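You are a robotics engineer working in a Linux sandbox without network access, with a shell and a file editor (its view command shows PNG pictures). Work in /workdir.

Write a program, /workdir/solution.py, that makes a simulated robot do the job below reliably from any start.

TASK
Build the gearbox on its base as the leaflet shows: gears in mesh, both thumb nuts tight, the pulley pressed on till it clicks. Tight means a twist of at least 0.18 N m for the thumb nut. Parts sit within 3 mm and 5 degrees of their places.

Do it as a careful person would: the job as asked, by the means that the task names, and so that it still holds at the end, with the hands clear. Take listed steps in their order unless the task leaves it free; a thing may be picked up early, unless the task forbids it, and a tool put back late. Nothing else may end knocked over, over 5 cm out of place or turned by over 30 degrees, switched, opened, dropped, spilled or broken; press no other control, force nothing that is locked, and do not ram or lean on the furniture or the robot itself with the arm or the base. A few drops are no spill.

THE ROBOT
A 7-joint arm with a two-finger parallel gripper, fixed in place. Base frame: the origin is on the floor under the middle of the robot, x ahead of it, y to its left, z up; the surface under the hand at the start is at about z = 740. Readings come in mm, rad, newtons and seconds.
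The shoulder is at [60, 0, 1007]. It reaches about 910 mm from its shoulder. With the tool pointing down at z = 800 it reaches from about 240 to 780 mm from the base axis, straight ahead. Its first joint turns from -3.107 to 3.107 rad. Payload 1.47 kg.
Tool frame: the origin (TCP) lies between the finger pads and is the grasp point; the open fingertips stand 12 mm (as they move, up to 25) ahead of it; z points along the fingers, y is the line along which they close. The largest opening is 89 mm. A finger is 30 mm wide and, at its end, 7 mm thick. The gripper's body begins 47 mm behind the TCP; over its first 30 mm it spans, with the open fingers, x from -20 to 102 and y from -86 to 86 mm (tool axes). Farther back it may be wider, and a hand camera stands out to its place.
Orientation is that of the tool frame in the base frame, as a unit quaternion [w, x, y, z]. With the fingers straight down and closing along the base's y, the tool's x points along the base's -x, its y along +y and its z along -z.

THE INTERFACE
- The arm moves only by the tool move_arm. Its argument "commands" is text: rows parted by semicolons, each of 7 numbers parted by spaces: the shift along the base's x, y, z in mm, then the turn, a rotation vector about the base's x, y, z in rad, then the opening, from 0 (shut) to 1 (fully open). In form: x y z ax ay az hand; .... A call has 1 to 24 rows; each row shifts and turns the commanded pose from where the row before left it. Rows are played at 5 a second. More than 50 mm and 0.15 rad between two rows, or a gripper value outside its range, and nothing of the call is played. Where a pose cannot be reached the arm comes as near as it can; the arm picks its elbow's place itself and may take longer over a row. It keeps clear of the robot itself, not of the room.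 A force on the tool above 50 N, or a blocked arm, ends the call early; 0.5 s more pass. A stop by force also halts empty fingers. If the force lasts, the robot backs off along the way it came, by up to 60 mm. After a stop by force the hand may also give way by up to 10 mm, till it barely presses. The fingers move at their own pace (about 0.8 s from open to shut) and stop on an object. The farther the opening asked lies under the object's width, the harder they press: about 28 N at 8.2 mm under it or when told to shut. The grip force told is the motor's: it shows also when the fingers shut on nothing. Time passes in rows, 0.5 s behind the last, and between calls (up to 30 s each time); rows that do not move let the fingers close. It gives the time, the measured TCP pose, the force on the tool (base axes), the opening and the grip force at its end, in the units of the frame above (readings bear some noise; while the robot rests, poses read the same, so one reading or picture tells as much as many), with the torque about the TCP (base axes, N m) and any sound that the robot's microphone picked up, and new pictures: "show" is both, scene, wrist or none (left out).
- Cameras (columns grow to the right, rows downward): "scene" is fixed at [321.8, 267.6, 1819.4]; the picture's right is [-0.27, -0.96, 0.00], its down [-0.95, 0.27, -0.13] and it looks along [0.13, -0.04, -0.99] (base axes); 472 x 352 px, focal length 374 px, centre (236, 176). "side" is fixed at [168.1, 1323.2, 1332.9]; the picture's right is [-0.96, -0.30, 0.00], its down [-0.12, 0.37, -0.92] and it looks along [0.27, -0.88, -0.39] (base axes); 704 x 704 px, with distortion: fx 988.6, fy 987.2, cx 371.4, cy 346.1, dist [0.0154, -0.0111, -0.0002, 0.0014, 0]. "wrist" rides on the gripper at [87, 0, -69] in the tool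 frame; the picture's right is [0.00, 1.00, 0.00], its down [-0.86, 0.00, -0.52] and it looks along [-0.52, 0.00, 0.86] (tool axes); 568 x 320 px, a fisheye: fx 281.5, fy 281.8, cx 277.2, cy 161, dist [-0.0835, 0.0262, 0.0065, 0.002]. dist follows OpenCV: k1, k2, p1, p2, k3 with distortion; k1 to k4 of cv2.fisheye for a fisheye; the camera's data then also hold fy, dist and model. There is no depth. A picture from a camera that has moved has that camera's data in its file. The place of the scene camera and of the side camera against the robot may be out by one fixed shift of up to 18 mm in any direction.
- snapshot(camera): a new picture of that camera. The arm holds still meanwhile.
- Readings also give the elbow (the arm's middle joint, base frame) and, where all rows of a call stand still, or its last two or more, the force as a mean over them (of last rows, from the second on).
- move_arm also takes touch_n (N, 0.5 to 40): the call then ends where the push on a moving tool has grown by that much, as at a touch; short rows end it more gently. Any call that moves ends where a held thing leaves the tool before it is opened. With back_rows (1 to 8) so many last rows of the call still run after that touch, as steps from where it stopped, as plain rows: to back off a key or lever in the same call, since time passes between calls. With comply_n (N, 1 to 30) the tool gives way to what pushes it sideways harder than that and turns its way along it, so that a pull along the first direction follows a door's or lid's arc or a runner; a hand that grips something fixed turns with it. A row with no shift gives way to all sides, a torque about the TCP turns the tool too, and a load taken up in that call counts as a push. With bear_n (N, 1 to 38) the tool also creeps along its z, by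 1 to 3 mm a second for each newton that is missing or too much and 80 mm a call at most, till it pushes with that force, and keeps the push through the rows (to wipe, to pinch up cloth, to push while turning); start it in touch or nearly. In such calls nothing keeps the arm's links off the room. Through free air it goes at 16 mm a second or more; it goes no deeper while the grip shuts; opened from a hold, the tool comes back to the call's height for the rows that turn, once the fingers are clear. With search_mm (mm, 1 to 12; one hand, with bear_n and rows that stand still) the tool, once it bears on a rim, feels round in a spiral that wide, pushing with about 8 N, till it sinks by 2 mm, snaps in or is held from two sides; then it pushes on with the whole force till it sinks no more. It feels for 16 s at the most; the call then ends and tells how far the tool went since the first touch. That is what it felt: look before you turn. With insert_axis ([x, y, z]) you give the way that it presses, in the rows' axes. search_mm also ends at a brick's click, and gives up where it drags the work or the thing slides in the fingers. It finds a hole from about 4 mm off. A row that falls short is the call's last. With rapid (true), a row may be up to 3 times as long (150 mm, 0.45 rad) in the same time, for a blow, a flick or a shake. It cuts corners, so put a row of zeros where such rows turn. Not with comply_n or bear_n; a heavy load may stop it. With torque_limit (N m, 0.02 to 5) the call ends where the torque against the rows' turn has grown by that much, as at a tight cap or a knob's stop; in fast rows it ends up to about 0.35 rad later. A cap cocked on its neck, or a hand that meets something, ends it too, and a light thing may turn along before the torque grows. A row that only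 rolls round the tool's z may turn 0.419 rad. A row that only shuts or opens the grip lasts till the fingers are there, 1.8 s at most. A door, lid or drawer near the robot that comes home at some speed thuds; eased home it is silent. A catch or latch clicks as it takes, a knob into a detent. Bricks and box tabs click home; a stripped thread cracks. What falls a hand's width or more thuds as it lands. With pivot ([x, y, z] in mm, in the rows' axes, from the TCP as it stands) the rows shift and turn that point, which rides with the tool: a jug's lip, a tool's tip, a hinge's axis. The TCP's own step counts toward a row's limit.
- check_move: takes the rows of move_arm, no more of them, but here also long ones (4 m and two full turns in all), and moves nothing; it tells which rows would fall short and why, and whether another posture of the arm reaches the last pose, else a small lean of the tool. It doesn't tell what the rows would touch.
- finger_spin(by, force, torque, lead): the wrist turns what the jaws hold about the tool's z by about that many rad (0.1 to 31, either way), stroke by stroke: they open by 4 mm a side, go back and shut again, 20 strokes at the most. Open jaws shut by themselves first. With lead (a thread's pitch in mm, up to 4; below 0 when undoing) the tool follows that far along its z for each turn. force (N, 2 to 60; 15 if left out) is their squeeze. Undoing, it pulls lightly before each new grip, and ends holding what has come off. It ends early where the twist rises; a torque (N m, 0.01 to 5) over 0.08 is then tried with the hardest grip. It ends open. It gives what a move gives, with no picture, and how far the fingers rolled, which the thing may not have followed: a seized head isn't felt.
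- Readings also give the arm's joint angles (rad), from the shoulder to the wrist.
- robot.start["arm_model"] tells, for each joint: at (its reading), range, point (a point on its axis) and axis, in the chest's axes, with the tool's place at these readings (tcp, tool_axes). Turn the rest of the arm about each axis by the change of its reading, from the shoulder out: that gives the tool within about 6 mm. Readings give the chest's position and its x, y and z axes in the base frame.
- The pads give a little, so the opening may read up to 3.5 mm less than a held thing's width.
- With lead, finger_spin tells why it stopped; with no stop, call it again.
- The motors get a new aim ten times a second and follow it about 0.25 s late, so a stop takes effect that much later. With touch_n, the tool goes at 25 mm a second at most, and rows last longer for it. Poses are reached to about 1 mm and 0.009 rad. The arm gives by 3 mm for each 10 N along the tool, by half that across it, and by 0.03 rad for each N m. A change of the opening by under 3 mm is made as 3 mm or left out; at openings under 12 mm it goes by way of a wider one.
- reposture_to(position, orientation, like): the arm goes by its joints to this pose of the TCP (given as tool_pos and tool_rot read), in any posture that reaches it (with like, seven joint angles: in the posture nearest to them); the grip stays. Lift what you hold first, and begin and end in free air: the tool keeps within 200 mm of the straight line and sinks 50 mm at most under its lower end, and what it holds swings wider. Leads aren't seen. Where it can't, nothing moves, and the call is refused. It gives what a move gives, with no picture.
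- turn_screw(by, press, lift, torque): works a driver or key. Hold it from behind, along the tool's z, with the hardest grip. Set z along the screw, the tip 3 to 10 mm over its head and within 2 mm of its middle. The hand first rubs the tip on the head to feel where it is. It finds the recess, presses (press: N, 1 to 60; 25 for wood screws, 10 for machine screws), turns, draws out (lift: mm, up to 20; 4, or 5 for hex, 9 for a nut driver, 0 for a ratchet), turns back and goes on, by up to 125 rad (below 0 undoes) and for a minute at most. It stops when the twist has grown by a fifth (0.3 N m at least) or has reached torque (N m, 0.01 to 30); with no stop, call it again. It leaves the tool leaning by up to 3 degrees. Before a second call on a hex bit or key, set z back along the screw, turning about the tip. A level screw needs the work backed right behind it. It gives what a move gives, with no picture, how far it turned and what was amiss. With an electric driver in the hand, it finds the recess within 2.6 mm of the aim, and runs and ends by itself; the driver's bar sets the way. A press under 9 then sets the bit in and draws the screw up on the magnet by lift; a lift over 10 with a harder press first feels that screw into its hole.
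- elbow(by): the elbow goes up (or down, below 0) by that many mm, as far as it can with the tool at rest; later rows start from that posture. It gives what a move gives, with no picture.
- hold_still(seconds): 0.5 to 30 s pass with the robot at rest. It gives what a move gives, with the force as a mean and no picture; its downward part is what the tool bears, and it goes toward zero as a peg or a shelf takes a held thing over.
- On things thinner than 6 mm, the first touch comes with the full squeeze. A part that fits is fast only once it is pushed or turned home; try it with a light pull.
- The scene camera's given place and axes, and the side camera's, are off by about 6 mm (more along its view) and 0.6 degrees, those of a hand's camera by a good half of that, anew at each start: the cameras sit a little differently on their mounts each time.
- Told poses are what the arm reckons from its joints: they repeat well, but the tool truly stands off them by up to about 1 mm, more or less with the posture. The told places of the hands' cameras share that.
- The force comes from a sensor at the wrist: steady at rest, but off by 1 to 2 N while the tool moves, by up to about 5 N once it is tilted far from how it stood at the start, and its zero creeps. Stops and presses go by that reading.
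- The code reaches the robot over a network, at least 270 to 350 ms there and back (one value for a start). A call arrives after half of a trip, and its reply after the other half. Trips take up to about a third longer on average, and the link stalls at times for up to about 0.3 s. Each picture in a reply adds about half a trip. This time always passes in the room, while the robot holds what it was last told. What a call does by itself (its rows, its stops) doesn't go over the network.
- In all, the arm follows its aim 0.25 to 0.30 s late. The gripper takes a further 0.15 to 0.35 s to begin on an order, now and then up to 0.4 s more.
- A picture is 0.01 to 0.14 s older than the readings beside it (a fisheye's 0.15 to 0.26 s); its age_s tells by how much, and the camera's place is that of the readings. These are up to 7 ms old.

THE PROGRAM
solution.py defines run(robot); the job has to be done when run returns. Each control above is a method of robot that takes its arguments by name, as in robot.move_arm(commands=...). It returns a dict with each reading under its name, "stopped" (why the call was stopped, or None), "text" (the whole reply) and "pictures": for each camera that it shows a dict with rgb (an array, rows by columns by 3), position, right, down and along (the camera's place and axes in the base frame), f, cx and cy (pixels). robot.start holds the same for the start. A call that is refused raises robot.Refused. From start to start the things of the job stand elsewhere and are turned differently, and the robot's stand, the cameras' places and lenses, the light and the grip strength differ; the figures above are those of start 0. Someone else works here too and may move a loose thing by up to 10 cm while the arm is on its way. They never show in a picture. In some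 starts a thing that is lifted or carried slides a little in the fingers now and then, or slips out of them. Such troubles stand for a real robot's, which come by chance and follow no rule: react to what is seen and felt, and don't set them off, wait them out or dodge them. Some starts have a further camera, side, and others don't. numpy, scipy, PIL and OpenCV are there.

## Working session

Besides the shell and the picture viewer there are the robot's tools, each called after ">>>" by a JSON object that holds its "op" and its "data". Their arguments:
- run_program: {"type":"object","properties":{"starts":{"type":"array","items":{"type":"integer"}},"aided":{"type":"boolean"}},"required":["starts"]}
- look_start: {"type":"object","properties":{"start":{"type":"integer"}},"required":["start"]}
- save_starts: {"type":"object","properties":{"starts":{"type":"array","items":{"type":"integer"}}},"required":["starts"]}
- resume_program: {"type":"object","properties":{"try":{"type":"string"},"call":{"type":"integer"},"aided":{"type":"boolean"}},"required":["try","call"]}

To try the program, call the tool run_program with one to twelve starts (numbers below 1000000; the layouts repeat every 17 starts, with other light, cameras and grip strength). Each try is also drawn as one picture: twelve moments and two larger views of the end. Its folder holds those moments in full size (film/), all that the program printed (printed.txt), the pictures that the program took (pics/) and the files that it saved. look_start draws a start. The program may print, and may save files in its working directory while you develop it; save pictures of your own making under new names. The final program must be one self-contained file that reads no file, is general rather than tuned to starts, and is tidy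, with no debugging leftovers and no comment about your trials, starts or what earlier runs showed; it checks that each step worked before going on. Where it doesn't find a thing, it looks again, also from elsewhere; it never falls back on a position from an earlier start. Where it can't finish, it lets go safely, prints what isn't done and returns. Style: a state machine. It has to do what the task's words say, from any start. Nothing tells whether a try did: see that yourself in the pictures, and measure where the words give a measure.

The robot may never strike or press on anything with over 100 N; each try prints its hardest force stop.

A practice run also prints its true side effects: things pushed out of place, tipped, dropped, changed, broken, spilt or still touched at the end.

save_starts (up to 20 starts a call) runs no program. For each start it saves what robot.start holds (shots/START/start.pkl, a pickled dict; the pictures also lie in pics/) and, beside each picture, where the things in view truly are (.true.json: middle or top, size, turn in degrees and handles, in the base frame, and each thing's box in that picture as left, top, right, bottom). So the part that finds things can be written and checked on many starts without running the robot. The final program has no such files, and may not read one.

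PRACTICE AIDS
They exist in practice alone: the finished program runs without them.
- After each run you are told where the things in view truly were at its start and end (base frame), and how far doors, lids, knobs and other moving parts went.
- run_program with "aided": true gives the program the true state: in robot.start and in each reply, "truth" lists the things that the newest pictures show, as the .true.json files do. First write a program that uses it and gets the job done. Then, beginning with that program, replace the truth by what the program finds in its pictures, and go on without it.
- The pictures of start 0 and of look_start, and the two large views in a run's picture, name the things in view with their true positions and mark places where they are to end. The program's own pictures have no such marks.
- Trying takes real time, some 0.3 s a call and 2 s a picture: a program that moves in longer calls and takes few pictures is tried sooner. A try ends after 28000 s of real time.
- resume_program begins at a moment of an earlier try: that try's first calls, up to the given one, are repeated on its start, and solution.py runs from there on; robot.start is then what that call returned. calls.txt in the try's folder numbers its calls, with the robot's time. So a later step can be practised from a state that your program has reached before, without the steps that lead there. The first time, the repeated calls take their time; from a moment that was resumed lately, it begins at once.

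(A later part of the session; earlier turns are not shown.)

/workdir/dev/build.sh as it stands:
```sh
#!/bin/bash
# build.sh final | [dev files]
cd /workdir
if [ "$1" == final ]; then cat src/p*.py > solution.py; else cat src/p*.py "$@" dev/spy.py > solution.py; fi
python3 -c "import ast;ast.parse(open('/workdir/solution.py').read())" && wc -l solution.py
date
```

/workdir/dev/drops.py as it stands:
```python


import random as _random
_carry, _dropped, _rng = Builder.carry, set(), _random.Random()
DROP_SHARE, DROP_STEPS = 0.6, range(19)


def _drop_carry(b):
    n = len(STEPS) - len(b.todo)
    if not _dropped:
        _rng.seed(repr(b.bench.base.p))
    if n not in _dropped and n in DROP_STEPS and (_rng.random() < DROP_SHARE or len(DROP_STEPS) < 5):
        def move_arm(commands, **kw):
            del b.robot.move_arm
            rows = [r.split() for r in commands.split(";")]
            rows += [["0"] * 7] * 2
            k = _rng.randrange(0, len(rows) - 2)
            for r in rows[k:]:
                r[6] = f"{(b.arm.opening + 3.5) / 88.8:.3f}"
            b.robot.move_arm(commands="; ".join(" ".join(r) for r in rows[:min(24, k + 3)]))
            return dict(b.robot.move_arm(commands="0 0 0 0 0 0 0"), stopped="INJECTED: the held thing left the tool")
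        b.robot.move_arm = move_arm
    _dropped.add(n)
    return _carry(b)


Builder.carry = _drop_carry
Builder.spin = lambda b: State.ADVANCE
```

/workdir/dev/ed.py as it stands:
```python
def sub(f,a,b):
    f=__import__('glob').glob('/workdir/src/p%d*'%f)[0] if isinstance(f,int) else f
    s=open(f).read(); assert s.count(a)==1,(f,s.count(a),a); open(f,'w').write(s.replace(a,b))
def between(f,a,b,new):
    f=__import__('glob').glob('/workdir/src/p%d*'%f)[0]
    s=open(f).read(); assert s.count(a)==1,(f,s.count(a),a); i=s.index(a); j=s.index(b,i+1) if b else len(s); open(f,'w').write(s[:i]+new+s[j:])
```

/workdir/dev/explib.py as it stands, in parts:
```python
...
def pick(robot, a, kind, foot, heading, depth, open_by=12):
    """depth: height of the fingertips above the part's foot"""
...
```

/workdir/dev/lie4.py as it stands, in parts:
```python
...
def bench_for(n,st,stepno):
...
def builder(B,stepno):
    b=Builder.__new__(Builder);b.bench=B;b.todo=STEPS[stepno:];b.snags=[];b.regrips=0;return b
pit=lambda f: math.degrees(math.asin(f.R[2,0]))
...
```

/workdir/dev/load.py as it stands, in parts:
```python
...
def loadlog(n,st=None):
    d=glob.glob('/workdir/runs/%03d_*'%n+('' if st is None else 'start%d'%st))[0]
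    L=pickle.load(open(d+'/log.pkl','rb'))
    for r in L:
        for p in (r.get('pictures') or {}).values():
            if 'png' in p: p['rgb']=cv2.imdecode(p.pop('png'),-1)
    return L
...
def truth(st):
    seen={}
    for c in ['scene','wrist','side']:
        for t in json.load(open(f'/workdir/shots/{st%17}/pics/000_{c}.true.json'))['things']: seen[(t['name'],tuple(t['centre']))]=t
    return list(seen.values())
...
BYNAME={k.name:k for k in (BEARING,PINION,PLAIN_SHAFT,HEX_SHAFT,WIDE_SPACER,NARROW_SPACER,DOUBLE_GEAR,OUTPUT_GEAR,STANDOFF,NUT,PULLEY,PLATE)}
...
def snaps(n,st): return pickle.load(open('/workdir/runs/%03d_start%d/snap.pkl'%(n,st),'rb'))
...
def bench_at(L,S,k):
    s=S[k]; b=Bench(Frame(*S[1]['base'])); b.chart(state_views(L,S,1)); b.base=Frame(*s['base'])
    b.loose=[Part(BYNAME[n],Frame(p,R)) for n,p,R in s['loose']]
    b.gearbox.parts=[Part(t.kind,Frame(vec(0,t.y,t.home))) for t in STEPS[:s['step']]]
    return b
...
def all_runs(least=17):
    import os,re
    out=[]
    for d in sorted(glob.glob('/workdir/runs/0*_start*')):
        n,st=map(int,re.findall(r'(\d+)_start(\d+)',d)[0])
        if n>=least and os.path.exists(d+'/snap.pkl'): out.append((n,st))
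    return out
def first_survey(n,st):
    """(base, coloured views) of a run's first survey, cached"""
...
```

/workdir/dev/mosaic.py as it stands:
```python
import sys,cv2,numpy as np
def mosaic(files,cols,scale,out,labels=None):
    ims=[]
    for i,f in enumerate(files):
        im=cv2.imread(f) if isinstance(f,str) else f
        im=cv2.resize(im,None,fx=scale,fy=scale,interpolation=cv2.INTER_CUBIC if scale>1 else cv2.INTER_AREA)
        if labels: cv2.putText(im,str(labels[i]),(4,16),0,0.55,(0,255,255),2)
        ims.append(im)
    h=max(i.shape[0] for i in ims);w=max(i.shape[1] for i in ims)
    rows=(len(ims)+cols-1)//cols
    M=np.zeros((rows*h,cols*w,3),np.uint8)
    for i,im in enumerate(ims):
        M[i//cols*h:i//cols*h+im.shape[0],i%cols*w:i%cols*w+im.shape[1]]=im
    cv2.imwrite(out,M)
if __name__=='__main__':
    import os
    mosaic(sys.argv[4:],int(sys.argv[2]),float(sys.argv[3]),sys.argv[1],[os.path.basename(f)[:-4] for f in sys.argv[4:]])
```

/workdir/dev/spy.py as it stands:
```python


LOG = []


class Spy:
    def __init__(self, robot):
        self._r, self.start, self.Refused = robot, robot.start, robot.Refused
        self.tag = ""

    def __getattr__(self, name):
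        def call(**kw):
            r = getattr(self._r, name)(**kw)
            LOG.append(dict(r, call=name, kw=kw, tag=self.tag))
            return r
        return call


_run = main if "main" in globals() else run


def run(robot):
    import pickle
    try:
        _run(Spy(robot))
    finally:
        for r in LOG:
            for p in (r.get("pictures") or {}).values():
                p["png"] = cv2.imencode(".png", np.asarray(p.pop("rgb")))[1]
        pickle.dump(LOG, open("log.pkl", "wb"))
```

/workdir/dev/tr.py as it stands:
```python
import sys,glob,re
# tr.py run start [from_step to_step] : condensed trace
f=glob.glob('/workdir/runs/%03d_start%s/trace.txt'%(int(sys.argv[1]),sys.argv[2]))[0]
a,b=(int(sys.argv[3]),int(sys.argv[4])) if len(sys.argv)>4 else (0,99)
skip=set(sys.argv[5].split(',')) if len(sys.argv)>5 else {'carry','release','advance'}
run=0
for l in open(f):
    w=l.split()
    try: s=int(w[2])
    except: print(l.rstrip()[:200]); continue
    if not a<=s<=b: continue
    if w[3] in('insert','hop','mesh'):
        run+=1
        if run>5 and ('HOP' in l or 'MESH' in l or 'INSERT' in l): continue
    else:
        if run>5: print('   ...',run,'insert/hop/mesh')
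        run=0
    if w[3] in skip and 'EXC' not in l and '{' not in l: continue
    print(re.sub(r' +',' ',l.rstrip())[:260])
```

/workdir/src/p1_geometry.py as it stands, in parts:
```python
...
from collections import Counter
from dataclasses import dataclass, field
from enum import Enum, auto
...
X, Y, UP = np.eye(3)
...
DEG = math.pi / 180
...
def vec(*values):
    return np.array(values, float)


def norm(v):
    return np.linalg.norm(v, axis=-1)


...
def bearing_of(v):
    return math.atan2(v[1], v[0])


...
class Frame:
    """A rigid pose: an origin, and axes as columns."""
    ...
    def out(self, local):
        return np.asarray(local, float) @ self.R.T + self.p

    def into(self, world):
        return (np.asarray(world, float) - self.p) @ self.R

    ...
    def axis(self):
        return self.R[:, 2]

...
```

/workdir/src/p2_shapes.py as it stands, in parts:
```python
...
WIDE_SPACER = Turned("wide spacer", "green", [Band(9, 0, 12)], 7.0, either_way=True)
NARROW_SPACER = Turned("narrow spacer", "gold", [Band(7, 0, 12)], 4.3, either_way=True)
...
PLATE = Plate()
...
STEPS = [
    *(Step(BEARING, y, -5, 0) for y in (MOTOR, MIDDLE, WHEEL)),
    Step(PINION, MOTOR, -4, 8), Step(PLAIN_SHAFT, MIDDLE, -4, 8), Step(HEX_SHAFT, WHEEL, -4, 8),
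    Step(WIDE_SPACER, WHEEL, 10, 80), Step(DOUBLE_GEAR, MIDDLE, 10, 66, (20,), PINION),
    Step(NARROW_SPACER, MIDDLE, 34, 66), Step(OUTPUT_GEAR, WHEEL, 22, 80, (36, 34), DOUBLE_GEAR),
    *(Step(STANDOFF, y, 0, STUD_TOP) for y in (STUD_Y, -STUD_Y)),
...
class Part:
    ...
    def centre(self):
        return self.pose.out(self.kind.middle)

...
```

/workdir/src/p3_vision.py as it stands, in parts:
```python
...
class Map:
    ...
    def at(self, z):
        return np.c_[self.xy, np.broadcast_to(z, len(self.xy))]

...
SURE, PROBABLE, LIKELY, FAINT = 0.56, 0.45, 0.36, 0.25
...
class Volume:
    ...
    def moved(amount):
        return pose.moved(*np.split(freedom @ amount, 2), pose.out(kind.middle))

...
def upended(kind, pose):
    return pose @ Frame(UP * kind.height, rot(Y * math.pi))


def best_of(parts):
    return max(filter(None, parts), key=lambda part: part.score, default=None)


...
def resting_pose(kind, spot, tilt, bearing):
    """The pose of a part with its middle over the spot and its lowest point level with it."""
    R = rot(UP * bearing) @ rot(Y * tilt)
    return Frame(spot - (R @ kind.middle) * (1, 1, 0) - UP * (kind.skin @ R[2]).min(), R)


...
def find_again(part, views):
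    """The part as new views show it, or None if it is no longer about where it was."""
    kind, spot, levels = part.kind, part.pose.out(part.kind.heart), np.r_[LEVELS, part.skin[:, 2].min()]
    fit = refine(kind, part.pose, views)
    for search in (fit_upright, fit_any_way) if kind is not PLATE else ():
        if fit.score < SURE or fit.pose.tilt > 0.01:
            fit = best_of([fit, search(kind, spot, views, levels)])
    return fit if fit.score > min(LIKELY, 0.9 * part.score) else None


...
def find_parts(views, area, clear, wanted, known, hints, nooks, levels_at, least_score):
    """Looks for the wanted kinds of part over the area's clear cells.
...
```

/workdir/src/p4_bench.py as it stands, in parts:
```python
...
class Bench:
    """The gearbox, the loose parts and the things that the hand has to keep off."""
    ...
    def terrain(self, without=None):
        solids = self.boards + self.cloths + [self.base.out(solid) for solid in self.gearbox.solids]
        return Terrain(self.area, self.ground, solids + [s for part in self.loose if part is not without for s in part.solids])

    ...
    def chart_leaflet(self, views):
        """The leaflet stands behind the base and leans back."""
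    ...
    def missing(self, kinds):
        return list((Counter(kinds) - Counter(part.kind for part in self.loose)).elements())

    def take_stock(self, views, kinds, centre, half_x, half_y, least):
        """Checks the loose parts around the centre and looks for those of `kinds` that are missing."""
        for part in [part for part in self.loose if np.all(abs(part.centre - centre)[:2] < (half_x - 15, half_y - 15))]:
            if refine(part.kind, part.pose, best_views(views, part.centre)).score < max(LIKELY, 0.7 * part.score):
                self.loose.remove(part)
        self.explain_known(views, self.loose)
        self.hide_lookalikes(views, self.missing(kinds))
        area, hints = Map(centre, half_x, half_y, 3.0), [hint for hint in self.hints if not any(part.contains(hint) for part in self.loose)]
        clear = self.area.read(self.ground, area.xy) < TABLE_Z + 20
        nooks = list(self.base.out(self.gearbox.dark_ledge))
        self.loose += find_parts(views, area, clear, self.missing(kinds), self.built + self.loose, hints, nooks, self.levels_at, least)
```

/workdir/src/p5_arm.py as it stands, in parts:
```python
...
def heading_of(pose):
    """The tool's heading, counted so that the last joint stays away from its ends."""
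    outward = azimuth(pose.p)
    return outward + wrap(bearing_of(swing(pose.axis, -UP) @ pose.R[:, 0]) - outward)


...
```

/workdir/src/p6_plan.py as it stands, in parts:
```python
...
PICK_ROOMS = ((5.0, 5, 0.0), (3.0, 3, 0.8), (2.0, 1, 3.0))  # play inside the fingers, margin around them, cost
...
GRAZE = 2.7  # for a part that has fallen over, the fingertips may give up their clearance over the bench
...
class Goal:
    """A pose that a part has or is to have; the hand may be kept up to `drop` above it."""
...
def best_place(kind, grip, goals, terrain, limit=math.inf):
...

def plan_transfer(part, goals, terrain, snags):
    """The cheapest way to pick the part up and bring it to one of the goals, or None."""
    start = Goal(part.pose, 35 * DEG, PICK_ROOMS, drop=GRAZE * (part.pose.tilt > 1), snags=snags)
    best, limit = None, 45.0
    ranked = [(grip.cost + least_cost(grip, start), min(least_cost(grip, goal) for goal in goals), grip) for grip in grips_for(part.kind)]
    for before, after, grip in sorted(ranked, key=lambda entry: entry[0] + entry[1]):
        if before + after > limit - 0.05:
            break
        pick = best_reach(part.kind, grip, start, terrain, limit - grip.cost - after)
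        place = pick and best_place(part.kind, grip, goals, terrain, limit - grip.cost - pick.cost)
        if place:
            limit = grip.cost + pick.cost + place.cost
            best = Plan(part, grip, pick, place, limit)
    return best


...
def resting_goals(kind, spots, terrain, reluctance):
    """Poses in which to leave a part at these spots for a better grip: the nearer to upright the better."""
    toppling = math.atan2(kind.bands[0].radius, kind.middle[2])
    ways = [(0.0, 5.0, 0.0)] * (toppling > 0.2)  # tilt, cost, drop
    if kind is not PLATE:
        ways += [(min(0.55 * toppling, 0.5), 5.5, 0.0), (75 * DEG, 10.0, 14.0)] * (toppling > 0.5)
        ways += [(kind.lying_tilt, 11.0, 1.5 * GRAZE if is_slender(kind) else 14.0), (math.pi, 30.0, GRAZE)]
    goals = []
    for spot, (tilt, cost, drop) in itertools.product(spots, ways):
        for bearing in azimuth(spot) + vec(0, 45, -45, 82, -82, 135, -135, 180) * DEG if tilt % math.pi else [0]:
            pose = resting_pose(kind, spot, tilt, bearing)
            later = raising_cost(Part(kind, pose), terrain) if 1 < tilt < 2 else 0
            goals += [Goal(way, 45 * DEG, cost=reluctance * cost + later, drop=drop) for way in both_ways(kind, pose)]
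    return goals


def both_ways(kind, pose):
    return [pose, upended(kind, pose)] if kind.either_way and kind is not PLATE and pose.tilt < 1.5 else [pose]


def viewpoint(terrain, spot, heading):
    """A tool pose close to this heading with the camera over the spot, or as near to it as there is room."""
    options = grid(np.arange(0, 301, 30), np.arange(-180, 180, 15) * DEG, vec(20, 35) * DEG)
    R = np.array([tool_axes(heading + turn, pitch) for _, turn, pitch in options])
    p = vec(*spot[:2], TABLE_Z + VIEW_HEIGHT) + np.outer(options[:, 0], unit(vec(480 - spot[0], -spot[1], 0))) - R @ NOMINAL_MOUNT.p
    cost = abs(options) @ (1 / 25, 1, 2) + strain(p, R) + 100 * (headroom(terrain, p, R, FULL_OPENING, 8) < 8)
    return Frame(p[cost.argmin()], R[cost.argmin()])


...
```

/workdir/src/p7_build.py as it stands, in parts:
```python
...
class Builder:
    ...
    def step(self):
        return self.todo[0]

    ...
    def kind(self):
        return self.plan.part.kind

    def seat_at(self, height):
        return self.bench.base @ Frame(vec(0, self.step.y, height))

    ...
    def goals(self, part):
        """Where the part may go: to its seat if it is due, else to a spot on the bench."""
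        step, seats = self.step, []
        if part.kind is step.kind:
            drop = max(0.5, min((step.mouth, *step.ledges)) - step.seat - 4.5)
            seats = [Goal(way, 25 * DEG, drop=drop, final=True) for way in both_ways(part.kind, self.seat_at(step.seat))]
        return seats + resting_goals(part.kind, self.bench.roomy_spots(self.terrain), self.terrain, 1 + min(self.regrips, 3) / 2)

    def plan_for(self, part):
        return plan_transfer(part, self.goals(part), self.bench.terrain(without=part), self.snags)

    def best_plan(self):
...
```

```bash
cd /workdir/dev && export OMP_NUM_THREADS=1; cat > t1.py <<'E'
from load import *
for l in range(17):
    for t in truth(l):
        if t.get('tilt',0)>60: print(l,{k:v for k,v in t.items() if k not in('box','size')})
def R(r): return Rotation.from_quat(np.roll(r['tool_rot'],-1)).as_matrix()
for n,st in all_runs(24):
    if st%17 not in (0,4,5,10,16) or n in (27,28): continue
    S=snaps(n,st);lying=[(nm,Frame(p,r)) for nm,p,r in S[2]['loose'] if BYNAME[nm].either_way and r[2,2]<.3]
    L=pickle.load(open('/workdir/runs/%03d_start%d/log.pkl'%(n,st),'rb'))
    for nm,f in lying:
        c=f.out(BYNAME[nm].middle)
        for k,s in enumerate(S[:-1]):
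            if s['name']=='carry' and norm((vec(*L[s['n']-1]['tool_pos'])+20*R(L[s['n']-1])[:,2]-c)[:2])<30:
                j=next(j for j in range(k,len(S)) if S[j]['name'] in('release','set_down','recover'));e=L[S[j+1]['n']-1]
                up=R(L[s['n']-1])@R(e).T@UP;where=vec(*e['tool_pos'])
                T=[t['tilt'] for r in L[S[j+1]['n']-1:S[j+1]['n']+6] for t in r.get('truth') or [] if t['name']==nm and norm((t['centre']-where)[:2])<45]
                print(n,st,st%17,nm,c.round(),S[j]['name'],'up end',(f.axis*np.sign(f.axis@up)).round(2),T[:1]);break
E
python3 t1.py
```

```text
0 {'name': 'long standoff', 'centre': [521.0, 48.0, 747.0], 'yaw': -180.0, 'tilt': 90, 'foot_top_z': [739.0, 755.0]}
4 {'name': 'long standoff', 'centre': [456.0, 51.0, 747.0], 'yaw': 1.0, 'tilt': 90, 'foot_top_z': [737.0, 757.0]}
5 {'name': 'long standoff', 'centre': [639.0, -5.0, 747.0], 'yaw': -6.0, 'tilt': 90, 'foot_top_z': [738.0, 756.0]}
10 {'name': 'wide spacer', 'centre': [459.0, -348.0, 749.0], 'yaw': 179.0, 'tilt': 90, 'foot_top_z': [739.0, 759.0]}
11 {'name': 'pinion shaft', 'centre': [576.0, 322.0, 767.0], 'yaw': -69.0, 'tilt': 85, 'foot_top_z': [746.0, 787.0]}
16 {'name': 'wide spacer', 'centre': [584.0, -340.0, 749.0], 'yaw': -89.0, 'tilt': 90, 'foot_top_z': [736.0, 762.0]}
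24 107 5 long standoff [639.  -5. 747.] release up end [-0.11 -0.99  0.  ] [180]
24 141 5 long standoff [638.  -5. 747.] release up end [-0.11 -0.99 -0.  ] [180]
25 106 4 long standoff [455.  51. 747.] release up end [-0.01  1.    0.  ] [0]
26 163 10 wide spacer [ 458. -350.  749.] release up end [-0.02 -1.    0.  ] [0]
26 169 16 wide spacer [ 584. -341.  749.] set_down up end [-1.   -0.02 -0.  ] [90]
26 170 0 long standoff [520.  47. 747.] release up end [ 0.01 -1.   -0.  ] [180]
29 192 5 long standoff [638.  -4. 747.] release up end [-0.1  -0.99 -0.  ] [180]
30 197 10 wide spacer [ 458. -348.  749.] recover up end [ 0.01 -1.   -0.  ] [0]
31 203 16 wide spacer [ 584. -339.  749.] set_down up end [1. 0. 0.] [0]
31 204 0 long standoff [520.  47. 747.] release up end [ 0.01 -1.    0.  ] [180]
31 208 4 long standoff [455.  50. 747.] release up end [ 0.01 -1.    0.  ] [180]
31 209 5 long standoff [640.  -4. 747.] release up end [-0.11 -0.99  0.  ] [180]
```

```bash
cd /workdir/dev && export OMP_NUM_THREADS=1 OPENBLAS_NUM_THREADS=1 && cat > e1.py <<'E'
from ed import *
sub(3,'''def best_of(''','''def facing(part, direction):
    """A lying tube looks the same both ways; the end that points in this direction is taken for its top."""
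    backwards = part.kind.either_way and part.pose.tilt > 1 and part.pose.axis @ direction < 0
    return Part(part.kind, upended(part.kind, part.pose), part.score) if backwards else part


def best_of(''')
sub(3,"    return fit if fit.score > min(LIKELY, 0.9 * part.score) else None","    return facing(fit, part.pose.axis) if fit.score > min(LIKELY, 0.9 * part.score) else None")
sub(4,"        self.loose += find_parts(views, area, clear, self.missing(kinds), self.built + self.loose, hints, nooks, self.levels_at, least)",
'''        for part in find_parts(views, area, clear, self.missing(kinds), self.built + self.loose, hints, nooks, self.levels_at, least):
            off_the_board = min((part.centre - solid.mean(0) for solid in self.boards), key=norm, default=UP)
            self.loose.append(facing(part, off_the_board))''')
between(6,"def both_ways(","def viewpoint(",'''def both_ways(kind, goal):
    """A tube will also do the other way up, though it is rather put the way that it stood."""
    reversible = kind.either_way and kind is not PLATE and goal.pose.tilt < 1.5
    return [goal] + [replace(goal, pose=upended(kind, goal.pose), cost=goal.cost + 12)] * reversible


''')
sub(6,"goals += [Goal(way, 45 * DEG, cost=reluctance * cost + later, drop=drop) for way in both_ways(kind, pose)]","goals += both_ways(kind, Goal(pose, 45 * DEG, cost=reluctance * cost + later, drop=drop))")
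sub(7,"seats = [Goal(way, 25 * DEG, drop=drop, final=True) for way in both_ways(part.kind, self.seat_at(step.seat))]","seats = both_ways(part.kind, Goal(self.seat_at(step.seat), 25 * DEG, drop=drop, final=True))")
sub(1,"from dataclasses import dataclass, field","from dataclasses import dataclass, field, replace")
E
python3 e1.py; cat > t1.py <<'E'
from lie4 import *
def job(a):
    n,st,stepno=a;B=bench_for(n,st,stepno);kind=STEPS[stepno].kind
    part=[p for p in B.loose if p.kind is kind and p.pose.tilt>1][0];B.loose.remove(part)
    part=facing(part,min((part.centre - solid.mean(0) for solid in B.boards), key=norm));o=f'{st} {st%17} {part.pose.axis.round(1)}'
    b=builder(B,stepno)
    for k in range(5):
        t0=time.time();B.loose.append(part);b.terrain=B.terrain();p=b.plan_for(part);B.loose.remove(part)
        b.terrain=B.terrain();pl=best_place(kind,p.grip,b.goals(part),b.terrain)
        o+=f' [c{p.cost:.0f} w{p.grip.width:.0f} {pit(p.pick.tool):.0f},{pit(pl.tool):.0f} T{pl.goal.pose.tilt/DEG:.0f} {time.time()-t0:.0f}s]'
        if pl.goal.final: break
        b.regrips+=1
        g=pl.goal.pose;part=Part(kind,g)
        if abs(g.tilt-75*DEG)<.01: part=Part(kind,resting_pose(kind,vec(*part.centre[:2],740),math.pi/2,bearing_of(g.axis)))
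        if abs(g.axis[2])>.8: part=Part(kind,Frame(vec(*part.centre[:2],740)))
    return o
for r in Pool(2).imap(job,[(31,204,11),(31,208,11),(31,209,11),(26,170,11),(24,107,11),(25,106,11),(26,163,6),(31,203,6),(26,169,6)]): print(r)
E
python3 t1.py
```

```text
204 0 [-0.  1. -0.] [c11 w14 -30,60 T0 7s]
208 4 [-0.  1. -0.] [c9 w14 45,-45 T0 6s]
209 5 [ 0.1  1.  -0. ] [c12 w14 44,-45 T0 4s]
170 0 [-0.  1.  0.] [c11 w14 -30,60 T0 7s]
107 5 [ 0.1  1.  -0. ] [c12 w14 44,-45 T0 6s]
106 4 [-0.  1.  0.] [c9 w14 45,-45 T0 3s]
163 10 [-0. -1.  0.] [c10 w18 45,-45 T0 1s]
203 16 [1. 0. 0.] [c12 w18 -15,47 T29 3s] [c2 w18 -10,-10 T0 1s]
169 16 [1. 0. 0.] [c12 w18 0,61 T29 2s] [c3 w18 -10,-10 T0 0s]
```

```bash
cd /workdir/dev && export OMP_NUM_THREADS=1 OPENBLAS_NUM_THREADS=1 && cat > e1.py <<'E'
from ed import *
sub(6,'''def plan_transfer(part, goals, terrain, snags):
    """The cheapest way to pick the part up and bring it to one of the goals, or None."""
    start = Goal(part.pose, 35 * DEG, PICK_ROOMS, drop=GRAZE * (part.pose.tilt > 1), snags=snags)
''','''def plan_transfer(part, goals, terrain, snags, askew):
    """The cheapest way to pick the part up and bring it to one of the goals, or None; the fingers turn it by `askew` as they shut."""
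    start = Goal(part.pose.moved(turn=UP * askew, pivot=part.centre), 35 * DEG, PICK_ROOMS, drop=GRAZE * (part.pose.tilt > 1), snags=snags)
''')
sub(7,'''        return plan_transfer(part, self.goals(part), self.bench.terrain(without=part), self.snags)
''','''        """A spacer that has rolled against something may have to be taken askew."""
        goals, terrain = self.goals(part), self.bench.terrain(without=part)
        turns = (0, 15, -15, 30, -30, 42, -42) if part.kind in (WIDE_SPACER, NARROW_SPACER) else (0,)
        return next(filter(None, (plan_transfer(part, goals, terrain, self.snags, turn * DEG) for turn in turns)), None)
''')
E
python3 e1.py; python3 drop0.py 0 160/8 161/8; cat > t1.py <<'E'
from lie4 import *
L=loadlog(30,195);S=snaps(30,195);k=at(S,244,'survey');B=bench_at(L,S,k+1)
p=[p for p in B.loose if p.kind is NARROW_SPACER][0];b=builder(B,8);b.terrain=B.terrain()
for d in (0,2,4,6,8,12):
    q=Part(p.kind,p.pose.moved(-X*d));B.loose=[x for x in B.loose if x.kind is not p.kind]+[q]
    pl=b.plan_for(q);print(d,pl and (pl.cost,pl.grip.width,pit(pl.pick.tool),heading_of(pl.pick.tool)/DEG))
for n,st in all_runs(31):
    b,V=first_survey(n,st);B=Bench(b);B.chart_leaflet(V);print(st,st%17,B.leaflet.p-b.p,B.leaflet.yaw/DEG,B.leaflet.into(b.p)[0])
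E
python3 t1.py
```

```text
160/8 narrow base634 at[-56. -43. -15.] T90 f56: [c14 w14 0,63 T27] [c2 w14 0,0 T0] 15s
161/8 narrow base635 at[  16. -161.   -4.] T90 f-39: [c18 w14 0,0 T90] [c10 w14 60,-30 T0] 13s
0 None
2 None
4 None
6 None
8 (np.float64(27.2842426996321), 14, 2.4677193782563428e-14, 48.495118591042946)
12 (np.float64(20.151369745349243), 14, 2.4677193782563428e-14, 33.495118591042925)
200 13 [152.   -24.   -22.35] 5.0 -149.32985628400155
201 14 [168.    -4.   -22.05] 8.0 -165.80834314474353
202 15 [188.    24.   -22.25] -9.0 -181.93098087092037
203 16 [120.    16.   -22.15] 2.0 -120.48529118953145
204 0 [192.    24.   -22.15] -9.0 -185.8817342333009
205 1 [188.   -24.   -21.95] 0.0 -188.0
206 2 [204.     8.   -22.25] -5.0 -202.52647246873485
207 3 [160.     8.   -22.05] 2.0 -160.18172829667532
208 4 [192.    -8.   -22.05] -5.0 -191.96662797559642
209 5 [172.     0.   -22.35] 9.0 -169.8823945823637
```

```bash
cd /workdir && cp -r src bak/src_j; dev/build.sh dev/trace.py dev/drops.py
```

```text
2266 solution.py
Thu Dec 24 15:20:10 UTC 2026
```

>>> {"op": "run_program", "data": {"starts": [221,225,226,220,211,216,212,213], "aided": true}}

```text
start 221: the program ran to its end; ended at 1217 s after 376 calls; force stops 0; side effects: gb post0 on the floor; picture: runs/032_start221/film.png
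truly, at the start (base frame, mm): flange bearing middle [472.0, 514.0, 757.0], turned -117.0 degrees; flange bearing middle [589.0, 372.0, 757.0], turned 156.0 degrees; flange bearing middle [590.0, 325.0, 757.0], turned 95.0 degrees; flange bearing middle [518.0, 420.0, 757.0], turned -90.0 degrees; flange bearing middle [460.0, 360.0, 757.0], turned -90.0 degrees; flange bearing middle [523.0, 548.0, 746.0], turned 2.0 degrees; pinion shaft middle [630.0, 550.0, 779.0], turned 170.0 degrees; plain shaft middle [642.0, 420.0, 787.0], turned -90.0 degrees; hex shaft middle [642.0, 360.0, 794.0], turned -90.0 degrees; double gear middle [459.0, 29.0, 761.0], turned -127.0 degrees; wide spacer middle [463.0, -211.0, 746.0], turned -157.0 degrees; output gear middle [708.0, -188.0, 752.0], turned 51.0 degrees; narrow spacer middle [477.0, -113.0, 757.0], turned 69.0 degrees; long standoff middle [521.0, 48.0, 747.0], turned -180.0 degrees; long standoff middle [642.0, -56.0, 775.0], turned -90.0 degrees; bearing plate middle [570.0, -80.0, 764.0], turned -90.0 degrees
truly, at the end (base frame, mm): flange bearing middle [585.0, 209.0, 764.0], turned -117.0 degrees; flange bearing middle [585.0, 132.0, 764.0], turned -143.0 degrees; flange bearing middle [584.0, 311.0, 752.0], turned 150.0 degrees; flange bearing middle [585.0, 170.0, 764.0], turned -119.0 degrees; flange bearing middle [460.0, 360.0, 757.0], turned -90.0 degrees; flange bearing middle [523.0, 548.0, 746.0], turned 2.0 degrees; pinion shaft middle [585.0, 208.0, 797.0], turned -139.0 degrees; plain shaft middle [585.0, 170.0, 793.0], turned 45.0 degrees; hex shaft middle [585.0, 132.0, 800.0], turned 138.0 degrees; double gear middle [585.0, 170.0, 784.0], turned -53.0 degrees; wide spacer middle [585.0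, 132.0, 778.0], turned 84.0 degrees; output gear middle [585.0, 132.0, 796.0], turned 16.0 degrees; narrow spacer middle [585.0, 170.0, 802.0], turned 34.0 degrees; long standoff middle [9.0, 334.0, 7.0], turned 87.0 degrees; long standoff middle [585.0, 251.0, 786.0], turned -90.0 degrees; bearing plate middle [570.0, -80.0, 764.0], turned -90.0 degrees
Not done: long standoff not fitted, bearing plate not fitted, flange bearing not fitted, flange bearing not fitted, flange bearing not fitted, thumb nut not fitted, thumb nut not fitted, pulley not fitted

start 225: the program ran to its end; ended at 1736 s after 569 calls; force stops 0; side effects: none; picture: runs/032_start225/film.png
truly, at the start (base frame, mm): flange bearing middle [482.0, 550.0, 746.0], turned 29.0 degrees; flange bearing middle [539.0, 537.0, 746.0], turned -43.0 degrees; flange bearing middle [652.0, 550.0, 746.0], turned -106.0 degrees; flange bearing middle [518.0, 420.0, 757.0], turned -90.0 degrees; flange bearing middle [456.0, 434.0, 757.0], turned -33.0 degrees; flange bearing middle [581.0, 354.0, 757.0], turned -134.0 degrees; pinion shaft middle [642.0, 480.0, 791.0], turned -90.0 degrees; plain shaft middle [642.0, 420.0, 787.0], turned -90.0 degrees; hex shaft middle [642.0, 360.0, 794.0], turned -90.0 degrees; double gear middle [480.0, -32.0, 763.0], turned -90.0 degrees; wide spacer middle [629.0, -204.0, 746.0], turned -40.0 degrees; output gear middle [466.0, -210.0, 752.0], turned 26.0 degrees; narrow spacer middle [642.0, -104.0, 757.0], turned -90.0 degrees; long standoff middle [642.0, -8.0, 775.0], turned -90.0 degrees; long standoff middle [456.0, 51.0, 747.0], turned 1.0 degrees; bearing plate middle [570.0, -80.0, 764.0], turned -90.0 degrees
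truly, at the end (base frame, mm): flange bearing middle [513.0, 241.0, 746.0], turned 158.0 degrees; flange bearing middle [585.0, 170.0, 817.0], turned 43.0 degrees; flange bearing middle [585.0, 132.0, 817.0], turned -83.0 degrees; flange bearing middle [585.0, 132.0, 764.0], turned -57.0 degrees; flange bearing middle [585.0, 170.0, 764.0], turned -33.0 degrees; flange bearing middle [585.0, 209.0, 817.0], turned -58.0 degrees; pinion shaft middle [584.0, 209.0, 789.0], turned -79.0 degrees; plain shaft middle [585.0, 170.0, 793.0], turned -57.0 degrees; hex shaft middle [585.0, 132.0, 800.0], turned -35.0 degrees; double gear middle [585.0, 170.0, 784.0], turned -13.0 degrees; wide spacer middle [585.0, 132.0, 778.0], turned -39.0 degrees; output gear middle [585.0, 131.0, 796.0], turned 26.0 degrees; narrow spacer middle [585.0, 170.0, 802.0], turned -87.0 degrees; long standoff middle [585.0, 250.0, 786.0], turned -101.0 degrees; long standoff middle [585.0, 90.0, 786.0], turned -3.0 degrees; bearing plate middle [585.0, 170.0, 813.0], turned -90.0 degrees
The gearbox is built.

start 226: the program ran to its end; ended at 2321 s after 709 calls; force stops 0; side effects: none; picture: runs/032_start226/film.png
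truly, at the start (base frame, mm): flange bearing middle [599.0, 399.0, 757.0], turned -15.0 degrees; flange bearing middle [534.0, 415.0, 757.0], turned -79.0 degrees; flange bearing middle [465.0, 351.0, 757.0], turned -85.0 degrees; flange bearing middle [523.0, 356.0, 757.0], turned -85.0 degrees; flange bearing middle [470.0, 292.0, 757.0], turned -85.0 degrees; flange bearing middle [528.0, 296.0, 757.0], turned -85.0 degrees; pinion shaft middle [482.0, 403.0, 790.0], turned 130.0 degrees; plain shaft middle [647.0, 366.0, 787.0], turned -85.0 degrees; hex shaft middle [651.0, 306.0, 794.0], turned -85.0 degrees; double gear middle [471.0, -31.0, 763.0], turned 61.0 degrees; wide spacer middle [569.0, -284.0, 746.0], turned -61.0 degrees; output gear middle [490.0, -226.0, 763.0], turned -141.0 degrees; narrow spacer middle [619.0, -148.0, 757.0], turned 169.0 degrees; long standoff middle [504.0, -147.0, 775.0], turned 25.0 degrees; long standoff middle [639.0, -5.0, 747.0], turned -6.0 degrees; bearing plate middle [570.0, -130.0, 764.0], turned -90.0 degrees
truly, at the end (base frame, mm): flange bearing middle [585.0, 159.0, 764.0], turned 65.0 degrees; flange bearing middle [585.0, 121.0, 817.0], turned -102.0 degrees; flange bearing middle [585.0, 159.0, 817.0], turned -85.0 degrees; flange bearing middle [585.0, 120.0, 764.0], turned -87.0 degrees; flange bearing middle [585.0, 82.0, 764.0], turned -92.0 degrees; flange bearing middle [585.0, 82.0, 817.0], turned -65.0 degrees; pinion shaft middle [585.0, 159.0, 797.0], turned 130.0 degrees; plain shaft middle [585.0, 120.0, 793.0], turned -16.0 degrees; hex shaft middle [585.0, 82.0, 800.0], turned 130.0 degrees; double gear middle [585.0, 121.0, 784.0], turned 56.0 degrees; wide spacer middle [585.0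, 82.0, 778.0], turned 12.0 degrees; output gear middle [585.0, 82.0, 796.0], turned -170.0 degrees; narrow spacer middle [585.0, 121.0, 802.0], turned -89.0 degrees; long standoff middle [585.0, 41.0, 786.0], turned -13.0 degrees; long standoff middle [585.0, 200.0, 786.0], turned 177.0 degrees; bearing plate middle [585.0, 120.0, 813.0], turned -90.0 degrees
The gearbox is built.

start 220: the program ran to its end; ended at 2326 s after 722 calls; force stops 0; side effects: none; picture: runs/032_start220/film.png
truly, at the start (base frame, mm): flange bearing middle [500.0, 228.0, 757.0], turned 149.0 degrees; flange bearing middle [418.0, 280.0, 757.0], turned -90.0 degrees; flange bearing middle [366.0, 254.0, 757.0], turned -7.0 degrees; flange bearing middle [414.0, 203.0, 757.0], turned -173.0 degrees; flange bearing middle [360.0, 160.0, 757.0], turned -90.0 degrees; flange bearing middle [460.0, 289.0, 757.0], turned -88.0 degrees; pinion shaft middle [463.0, 331.0, 779.0], turned 1.0 degrees; plain shaft middle [542.0, 220.0, 787.0], turned -90.0 degrees; hex shaft middle [542.0, 160.0, 794.0], turned -90.0 degrees; double gear middle [369.0, -246.0, 763.0], turned -47.0 degrees; wide spacer middle [584.0, -340.0, 749.0], turned -89.0 degrees; output gear middle [466.0, -436.0, 752.0], turned -146.0 degrees; narrow spacer middle [543.0, -224.0, 757.0], turned -39.0 degrees; long standoff middle [524.0, -188.0, 775.0], turned 150.0 degrees; long standoff middle [542.0, -256.0, 775.0], turned -90.0 degrees; bearing plate middle [470.0, -280.0, 764.0], turned -90.0 degrees
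truly, at the end (base frame, mm): flange bearing middle [485.0, -30.0, 764.0], turned -132.0 degrees; flange bearing middle [485.0, 9.0, 764.0], turned -36.0 degrees; flange bearing middle [485.0, 9.0, 817.0], turned 31.0 degrees; flange bearing middle [485.0, -68.0, 764.0], turned 145.0 degrees; flange bearing middle [485.0, -30.0, 817.0], turned -64.0 degrees; flange bearing middle [485.0, -68.0, 817.0], turned 92.0 degrees; pinion shaft middle [485.0, 9.0, 797.0], turned 0.0 degrees; plain shaft middle [485.0, -30.0, 793.0], turned -20.0 degrees; hex shaft middle [485.0, -68.0, 800.0], turned 21.0 degrees; double gear middle [485.0, -30.0, 784.0], turned -23.0 degrees; wide spacer middle [485.0, -68.0, 778.0], turned -153.0 degrees; output gear middle [485.0, -68.0, 796.0], turned -162.0 degrees; narrow spacer middle [485.0, -30.0, 802.0], turned -19.0 degrees; long standoff middle [485.0, -110.0, 786.0], turned -30.0 degrees; long standoff middle [485.0, 50.0, 786.0], turned -80.0 degrees; bearing plate middle [485.0, -30.0, 813.0], turned -90.0 degrees
The gearbox is built.

start 211: the program ran to its end; ended at 2790 s after 1003 calls; force stops 0; side effects: none; picture: runs/032_start211/film.png
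truly, at the start (base frame, mm): flange bearing middle [518.0, 348.0, 746.0], turned -72.0 degrees; flange bearing middle [586.0, 346.0, 746.0], turned -94.0 degrees; flange bearing middle [546.0, 227.0, 757.0], turned -116.0 degrees; flange bearing middle [634.0, 344.0, 746.0], turned 59.0 degrees; flange bearing middle [602.0, 225.0, 757.0], turned -19.0 degrees; flange bearing middle [515.0, 292.0, 757.0], turned -126.0 degrees; pinion shaft middle [701.0, 121.0, 790.0], turned 75.0 degrees; plain shaft middle [692.0, 220.0, 787.0], turned -90.0 degrees; hex shaft middle [692.0, 160.0, 794.0], turned -90.0 degrees; double gear middle [506.0, -226.0, 763.0], turned -68.0 degrees; wide spacer middle [587.0, -417.0, 746.0], turned -157.0 degrees; output gear middle [704.0, -416.0, 752.0], turned -65.0 degrees; narrow spacer middle [671.0, -309.0, 757.0], turned 20.0 degrees; long standoff middle [703.0, -215.0, 775.0], turned -173.0 degrees; long standoff middle [692.0, -256.0, 775.0], turned -90.0 degrees; bearing plate middle [620.0, -280.0, 764.0], turned -90.0 degrees
truly, at the end (base frame, mm): flange bearing middle [635.0, -89.0, 817.0], turned -63.0 degrees; flange bearing middle [635.0, -90.0, 764.0], turned -100.0 degrees; flange bearing middle [634.0, -13.0, 764.0], turned -115.0 degrees; flange bearing middle [634.0, -12.0, 817.0], turned 58.0 degrees; flange bearing middle [634.0, -51.0, 764.0], turned -17.0 degrees; flange bearing middle [634.0, -51.0, 817.0], turned -94.0 degrees; pinion shaft middle [634.0, -13.0, 797.0], turned 76.0 degrees; plain shaft middle [634.0, -51.0, 793.0], turned -37.0 degrees; hex shaft middle [635.0, -89.0, 800.0], turned -63.0 degrees; double gear middle [634.0, -51.0, 784.0], turned -54.0 degrees; wide spacer middle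 [635.0, -89.0, 778.0], turned -137.0 degrees; output gear middle [635.0, -89.0, 796.0], turned 118.0 degrees; narrow spacer middle [634.0, -51.0, 802.0], turned 102.0 degrees; long standoff middle [635.0, -131.0, 786.0], turned -100.0 degrees; long standoff middle [633.0, 29.0, 786.0], turned 30.0 degrees; bearing plate middle [634.0, -51.0, 813.0], turned -89.0 degrees
Not done: thumb nut not fitted, pulley not fitted

start 216: the program ran to its end; ended at 1456 s after 480 calls; force stops 0; side effects: none; picture: runs/032_start216/film.png
truly, at the start (base frame, mm): flange bearing middle [657.0, 316.0, 757.0], turned -90.0 degrees; flange bearing middle [514.0, 396.0, 746.0], turned -136.0 degrees; flange bearing middle [516.0, 267.0, 757.0], turned -92.0 degrees; flange bearing middle [591.0, 322.0, 757.0], turned -43.0 degrees; flange bearing middle [539.0, 160.0, 753.0], turned 1.0 degrees; flange bearing middle [573.0, 206.0, 757.0], turned -92.0 degrees; pinion shaft middle [574.0, 371.0, 779.0], turned 93.0 degrees; plain shaft middle [698.0, 262.0, 787.0], turned -92.0 degrees; hex shaft middle [697.0, 202.0, 794.0], turned -92.0 degrees; double gear middle [513.0, -162.0, 763.0], turned 124.0 degrees; wide spacer middle [630.0, -367.0, 746.0], turned 80.0 degrees; output gear middle [489.0, -287.0, 763.0], turned 95.0 degrees; narrow spacer middle [571.0, -239.0, 757.0], turned -85.0 degrees; long standoff middle [692.0, -132.0, 775.0], turned -118.0 degrees; long standoff middle [692.0, -206.0, 775.0], turned -90.0 degrees; bearing plate middle [620.0, -230.0, 764.0], turned -90.0 degrees
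truly, at the end (base frame, mm): flange bearing middle [635.0, 59.0, 764.0], turned -9.0 degrees; flange bearing middle [635.0, 59.0, 817.0], turned -39.0 degrees; flange bearing middle [635.0, -18.0, 764.0], turned -92.0 degrees; flange bearing middle [635.0, 20.0, 817.0], turned -36.0 degrees; flange bearing middle [636.0, -18.0, 817.0], turned 20.0 degrees; flange bearing middle [635.0, 20.0, 764.0], turned -93.0 degrees; pinion shaft middle [635.0, 59.0, 797.0], turned 93.0 degrees; plain shaft middle [635.0, 20.0, 793.0], turned -106.0 degrees; hex shaft middle [636.0, -18.0, 800.0], turned 178.0 degrees; double gear middle [635.0, 20.0, 784.0], turned 130.0 degrees; wide spacer middle [635.0, -18.0, 778.0], turned 39.0 degrees; output gear middle [636.0, -18.0, 796.0], turned 58.0 degrees; narrow spacer middle [635.0, 21.0, 802.0], turned -63.0 degrees; long standoff middle [635.0, -60.0, 786.0], turned -102.0 degrees; long standoff middle [635.0, 100.0, 786.0], turned -88.0 degrees; bearing plate middle [635.0, 20.0, 813.0], turned -90.0 degrees
The gearbox is built.

start 212: the program ran to its end; ended at 1842 s after 512 calls; force stops 0; side effects: none; picture: runs/032_start212/film.png
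truly, at the start (base frame, mm): flange bearing middle [638.0, 238.0, 757.0], turned -137.0 degrees; flange bearing middle [588.0, 257.0, 757.0], turned -176.0 degrees; flange bearing middle [642.0, 329.0, 757.0], turned -94.0 degrees; flange bearing middle [576.0, 163.0, 752.0], turned 47.0 degrees; flange bearing middle [526.0, 247.0, 757.0], turned -96.0 degrees; flange bearing middle [518.0, 295.0, 757.0], turned 164.0 degrees; pinion shaft middle [692.0, 330.0, 791.0], turned -90.0 degrees; plain shaft middle [692.0, 270.0, 787.0], turned -90.0 degrees; hex shaft middle [692.0, 210.0, 794.0], turned -90.0 degrees; double gear middle [520.0, -138.0, 763.0], turned -127.0 degrees; wide spacer middle [714.0, -355.0, 746.0], turned -6.0 degrees; output gear middle [597.0, -383.0, 752.0], turned 44.0 degrees; narrow spacer middle [672.0, -141.0, 757.0], turned -104.0 degrees; long standoff middle [514.0, -236.0, 775.0], turned -175.0 degrees; long standoff middle [680.0, -195.0, 775.0], turned -93.0 degrees; bearing plate middle [607.0, -216.0, 764.0], turned -93.0 degrees
truly, at the end (base frame, mm): flange bearing middle [638.0, 238.0, 757.0], turned -137.0 degrees; flange bearing middle [629.0, 62.0, 782.0], turned 38.0 degrees; flange bearing middle [642.0, 329.0, 757.0], turned -94.0 degrees; flange bearing middle [576.0, 163.0, 752.0], turned 47.0 degrees; flange bearing middle [635.0, -18.0, 764.0], turned -97.0 degrees; flange bearing middle [635.0, 20.0, 764.0], turned 165.0 degrees; pinion shaft middle [600.0, 54.0, 769.0], turned 113.0 degrees; plain shaft middle [635.0, 20.0, 793.0], turned 150.0 degrees; hex shaft middle [635.0, -18.0, 800.0], turned -162.0 degrees; double gear middle [634.0, 20.0, 784.0], turned -100.0 degrees; wide spacer middle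 [635.0, -18.0, 778.0], turned 45.0 degrees; output gear middle [635.0, -18.0, 796.0], turned 15.0 degrees; narrow spacer middle [635.0, 20.0, 802.0], turned -1.0 degrees; long standoff middle [636.0, -60.0, 786.0], turned 79.0 degrees; long standoff middle [635.0, 101.0, 786.0], turned 73.0 degrees; bearing plate middle [590.0, 12.0, 766.0], turned -93.0 degrees
Not done: bearing plate not fitted, flange bearing not fitted, flange bearing not fitted, flange bearing not fitted, thumb nut not fitted, thumb nut not fitted, pulley not fitted

start 213: the program ran to its end; ended at 1463 s after 488 calls; force stops 0; side effects: none; picture: runs/032_start213/film.png
truly, at the start (base frame, mm): flange bearing middle [473.0, 397.0, 746.0], turned -160.0 degrees; flange bearing middle [413.0, 251.0, 757.0], turned 152.0 degrees; flange bearing middle [407.0, 353.0, 757.0], turned 94.0 degrees; flange bearing middle [470.0, 266.0, 757.0], turned -89.0 degrees; flange bearing middle [596.0, 380.0, 749.0], turned -89.0 degrees; flange bearing middle [475.0, 171.0, 757.0], turned 165.0 degrees; pinion shaft middle [529.0, 374.0, 779.0], turned 97.0 degrees; plain shaft middle [594.0, 268.0, 787.0], turned -89.0 degrees; hex shaft middle [595.0, 208.0, 794.0], turned -89.0 degrees; double gear middle [430.0, -182.0, 763.0], turned -90.0 degrees; wide spacer middle [438.0, -328.0, 757.0], turned -86.0 degrees; output gear middle [576.0, -371.0, 752.0], turned -175.0 degrees; narrow spacer middle [592.0, -272.0, 757.0], turned -21.0 degrees; long standoff middle [578.0, -135.0, 775.0], turned 160.0 degrees; long standoff middle [592.0, -206.0, 775.0], turned -90.0 degrees; bearing plate middle [520.0, -230.0, 764.0], turned -90.0 degrees
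truly, at the end (base frame, mm): flange bearing middle [535.0, -18.0, 817.0], turned 9.0 degrees; flange bearing middle [535.0, 59.0, 817.0], turned 152.0 degrees; flange bearing middle [535.0, 20.0, 764.0], turned 97.0 degrees; flange bearing middle [535.0, 59.0, 764.0], turned -89.0 degrees; flange bearing middle [535.0, 20.0, 817.0], turned 24.0 degrees; flange bearing middle [535.0, -18.0, 764.0], turned 163.0 degrees; pinion shaft middle [535.0, 59.0, 797.0], turned 99.0 degrees; plain shaft middle [535.0, 20.0, 793.0], turned -88.0 degrees; hex shaft middle [535.0, -18.0, 800.0], turned -144.0 degrees; double gear middle [535.0, 20.0, 784.0], turned -80.0 degrees; wide spacer middle [535.0, -18.0, 778.0], turned 135.0 degrees; output gear middle [535.0, -18.0, 796.0], turned -25.0 degrees; narrow spacer middle [535.0, 20.0, 802.0], turned 159.0 degrees; long standoff middle [535.0, 100.0, 786.0], turned 135.0 degrees; long standoff middle [535.0, -60.0, 786.0], turned -78.0 degrees; bearing plate middle [535.0, 20.0, 813.0], turned -90.0 degrees
The gearbox is built.
```

```bash
cd /workdir; python3 dev/tr.py 32 225 0 3 choose,approach | cut -c1-180 | head -48
```

```text
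 0 #0 0 calibrate ->SURVEY base [585.2 170. 762.4] mount [ 2.3 -0.2 0.4] J[ 1.3 0.8 -1.2 1.8 0.8 1.2 1.4]
 44 #15 0 survey ->CHOOSE missing [] long stan:0.86T90 cpu20
 95 #33 0 measure ->APPROA flange bearing [-66.9 249.6 -4.9] T0 s0.79 c1.9 w28 sl0 h90 t0 o38.0 True |true [-0.3 0.4 -0.5] T0
 130 #37 0 grasp ->CARRY opening 28.0 F[-0.1 0.1 -0.3]
 135 #40 0 carry EXC Dropped() stopped in row 17: the held thing left the tool; the commanded pose is now the measured one [-0.1 0.2 0.1] 0.0
 140 #41 0 recover ->INSPEC last [ 0.1 37.9 18.8]
 146 #45 0 inspect ->ADVANC z -0.3 s0.81 views 3 |true [-0.1 1.3 0.1] T0 cpu4
 154 #48 0 advance ->CHOOSE
 154 #48 1 measure ->APPROA flange bearing [ -3.9 184.4 -4.9] T0 s0.80 c1.9 w28 sl0 h50 t0 o38.0 True |true [-0.1 0.4 -0.5] T0
 174 #51 1 grasp ->CARRY opening 28.0 F[-0.1 0. -0.3]
 179 #54 1 carry EXC Dropped() INJECTED: the held thing left the tool [0.2 0.2 0. ] 0.0
 184 #56 1 recover ->SEARCH last [-0.6 52.7 84.5]
 190 #60 1 search ->CHOOSE missing [] long stan:0.86T90 flange be:0.59T161 cpu5
 216 #67 1 measure ->APPROA flange bearing [-7.9 64.8 10.2] T162 s0.48 c27.5 w28 sl150 h-73 t12 o32.0 False |true [-0.4 -0.2 -0.7] T162 cpu6
 240 #72 1 grasp ->CARRY opening 28.0 F[-0.7 -0.1 -0.5]
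 246 #75 1 carry ->SET_DO
 251 #76 1 set_down ->CHOOSE
 282 #86 1 measure ->APPROA flange bearing [-128.9 263.7 -4.9] T0 s0.78 c1.9 w28 sl0 h90 t0 o38.0 True |true [-0.2 0.4 -0.5] T0
 295 #89 1 grasp ->CARRY opening 28.0 F[-0.3 0.1 -0.7]
 301 #92 1 carry ->ALIGN
 305 #93 1 align ->INSERT dheld [0. 0. 0.] dbase [ 0.1 -0.4 0. ]/0.70 turn 0.0 [-0.1 0.1 -0.4]-0/0.78 [-0.1 0.2 2.2]-0/0.31 |true [-0.3 1.1 0.4] T0
 305 #93 1 insert ->RELEAS h -5.4/-5.0 F[0.2 0. 0.3] off[0. 0. 0.] turn 0.0 stops 0
 310 #94 1 release ->VERIFY
 315 #97 1 verify ->ADVANC z -0.5 s0.88 views 0 |true [-0.2 0.5 0.1] T0
 315 #97 1 advance ->CHOOSE
 315 #97 2 measure ->APPROA flange bearing [-103. 380.2 -15.9] T0 s0.75 c2.1 w28 sl0 h90 t0 o38.0 True |true [-0.1 0.4 -0.5] T0
 332 #100 2 grasp ->CARRY opening 28.0 F[ 0. 0.3 -0.4]
 337 #103 2 carry EXC Dropped() INJECTED: the held thing left the tool [-0.1 -0.1 -0.1] 0.0
 344 #105 2 recover ->SEARCH last [-14.1 16.8 78.1]
 349 #109 2 search ->CHOOSE missing [] long stan:0.86T90
 373 #116 2 measure ->APPROA flange bearing [-91.5 29.7 -15.9] T0 s0.77 c2.2 w28 sl0 h90 t0 o38.0 True |true [-0.4 0.7 -0.5] T0
 383 #119 2 grasp ->CARRY opening 28.0 F[-0.1 0. -0.3]
 388 #122 2 carry ->ALIGN
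 391 #123 2 align ->INSERT dheld [0. 0. 0.] dbase [0.3 0.1 0. ]/0.73 turn 0.0 [-0.1 0. -0.2]-0/0.79 [-0.1 -0. 2.2]-0/0.34 |true [-0.1 1.4 0.3] T0
 391 #123 2 insert ->RELEAS h -5.0/-5.0 F[-0.1 -2.2 0. ] off[-0.1 -0.1 0. ] turn 0.0 stops 1
 398 #125 2 release ->VERIFY
 403 #128 2 verify ->ADVANC z -0.2 s0.85 views 0 |true [-0.2 0.8 0.1] T0
 403 #128 2 advance ->CHOOSE
 403 #128 3 measure ->APPROA pinion shaft [ 56.8 309.8 27.6] T0 s0.81 c1.7 w8 sl20 h70 t20 o18.0 True |true [-0.2 0.5 1. ] T0
 416 #131 3 grasp ->CARRY opening 8.0 F[-0.7 0.4 -0.7]
 422 #134 3 carry ->ALIGN
 426 #135 3 align ->INSERT dheld [0. 0. 0.] dbase [-0.7 -0.2 0. ]/0.81 turn 0.0 [ 0.3 -0.1 -0.9]-0/0.39 [ 0.1 -0.2 -0.4]-0/0.30 |true [-0.6 1. 1.2] T0
 426 #135 3 insert ->RELEAS h -4.3/-4.0 F[ 0. -0.2 0. ] off[0. 0. 0.] turn 0.0 stops 0
 432 #136 3 release ->VERIFY
 437 #139 3 verify ->INSPEC z -5.3 s0.42 views 0 |true [-0.7 1.1 -8.4] T0
 437 #139 3 inspect ->CHOOSE z -7.6 s0.61 views 3 |true [-0.9 1. -8.4] T0 cpu6
 455 #144 3 measure ->APPROA pinion shaft [-0.2 38.9 27.6] T0 s0.60 c0.4 w8 sl0 h90 t0 o18.0 True |true [-0.9 0.8 -1. ] T0
 464 #147 3 grasp ->CARRY opening 8.0 F[ 0.2 0. -0.5]
```

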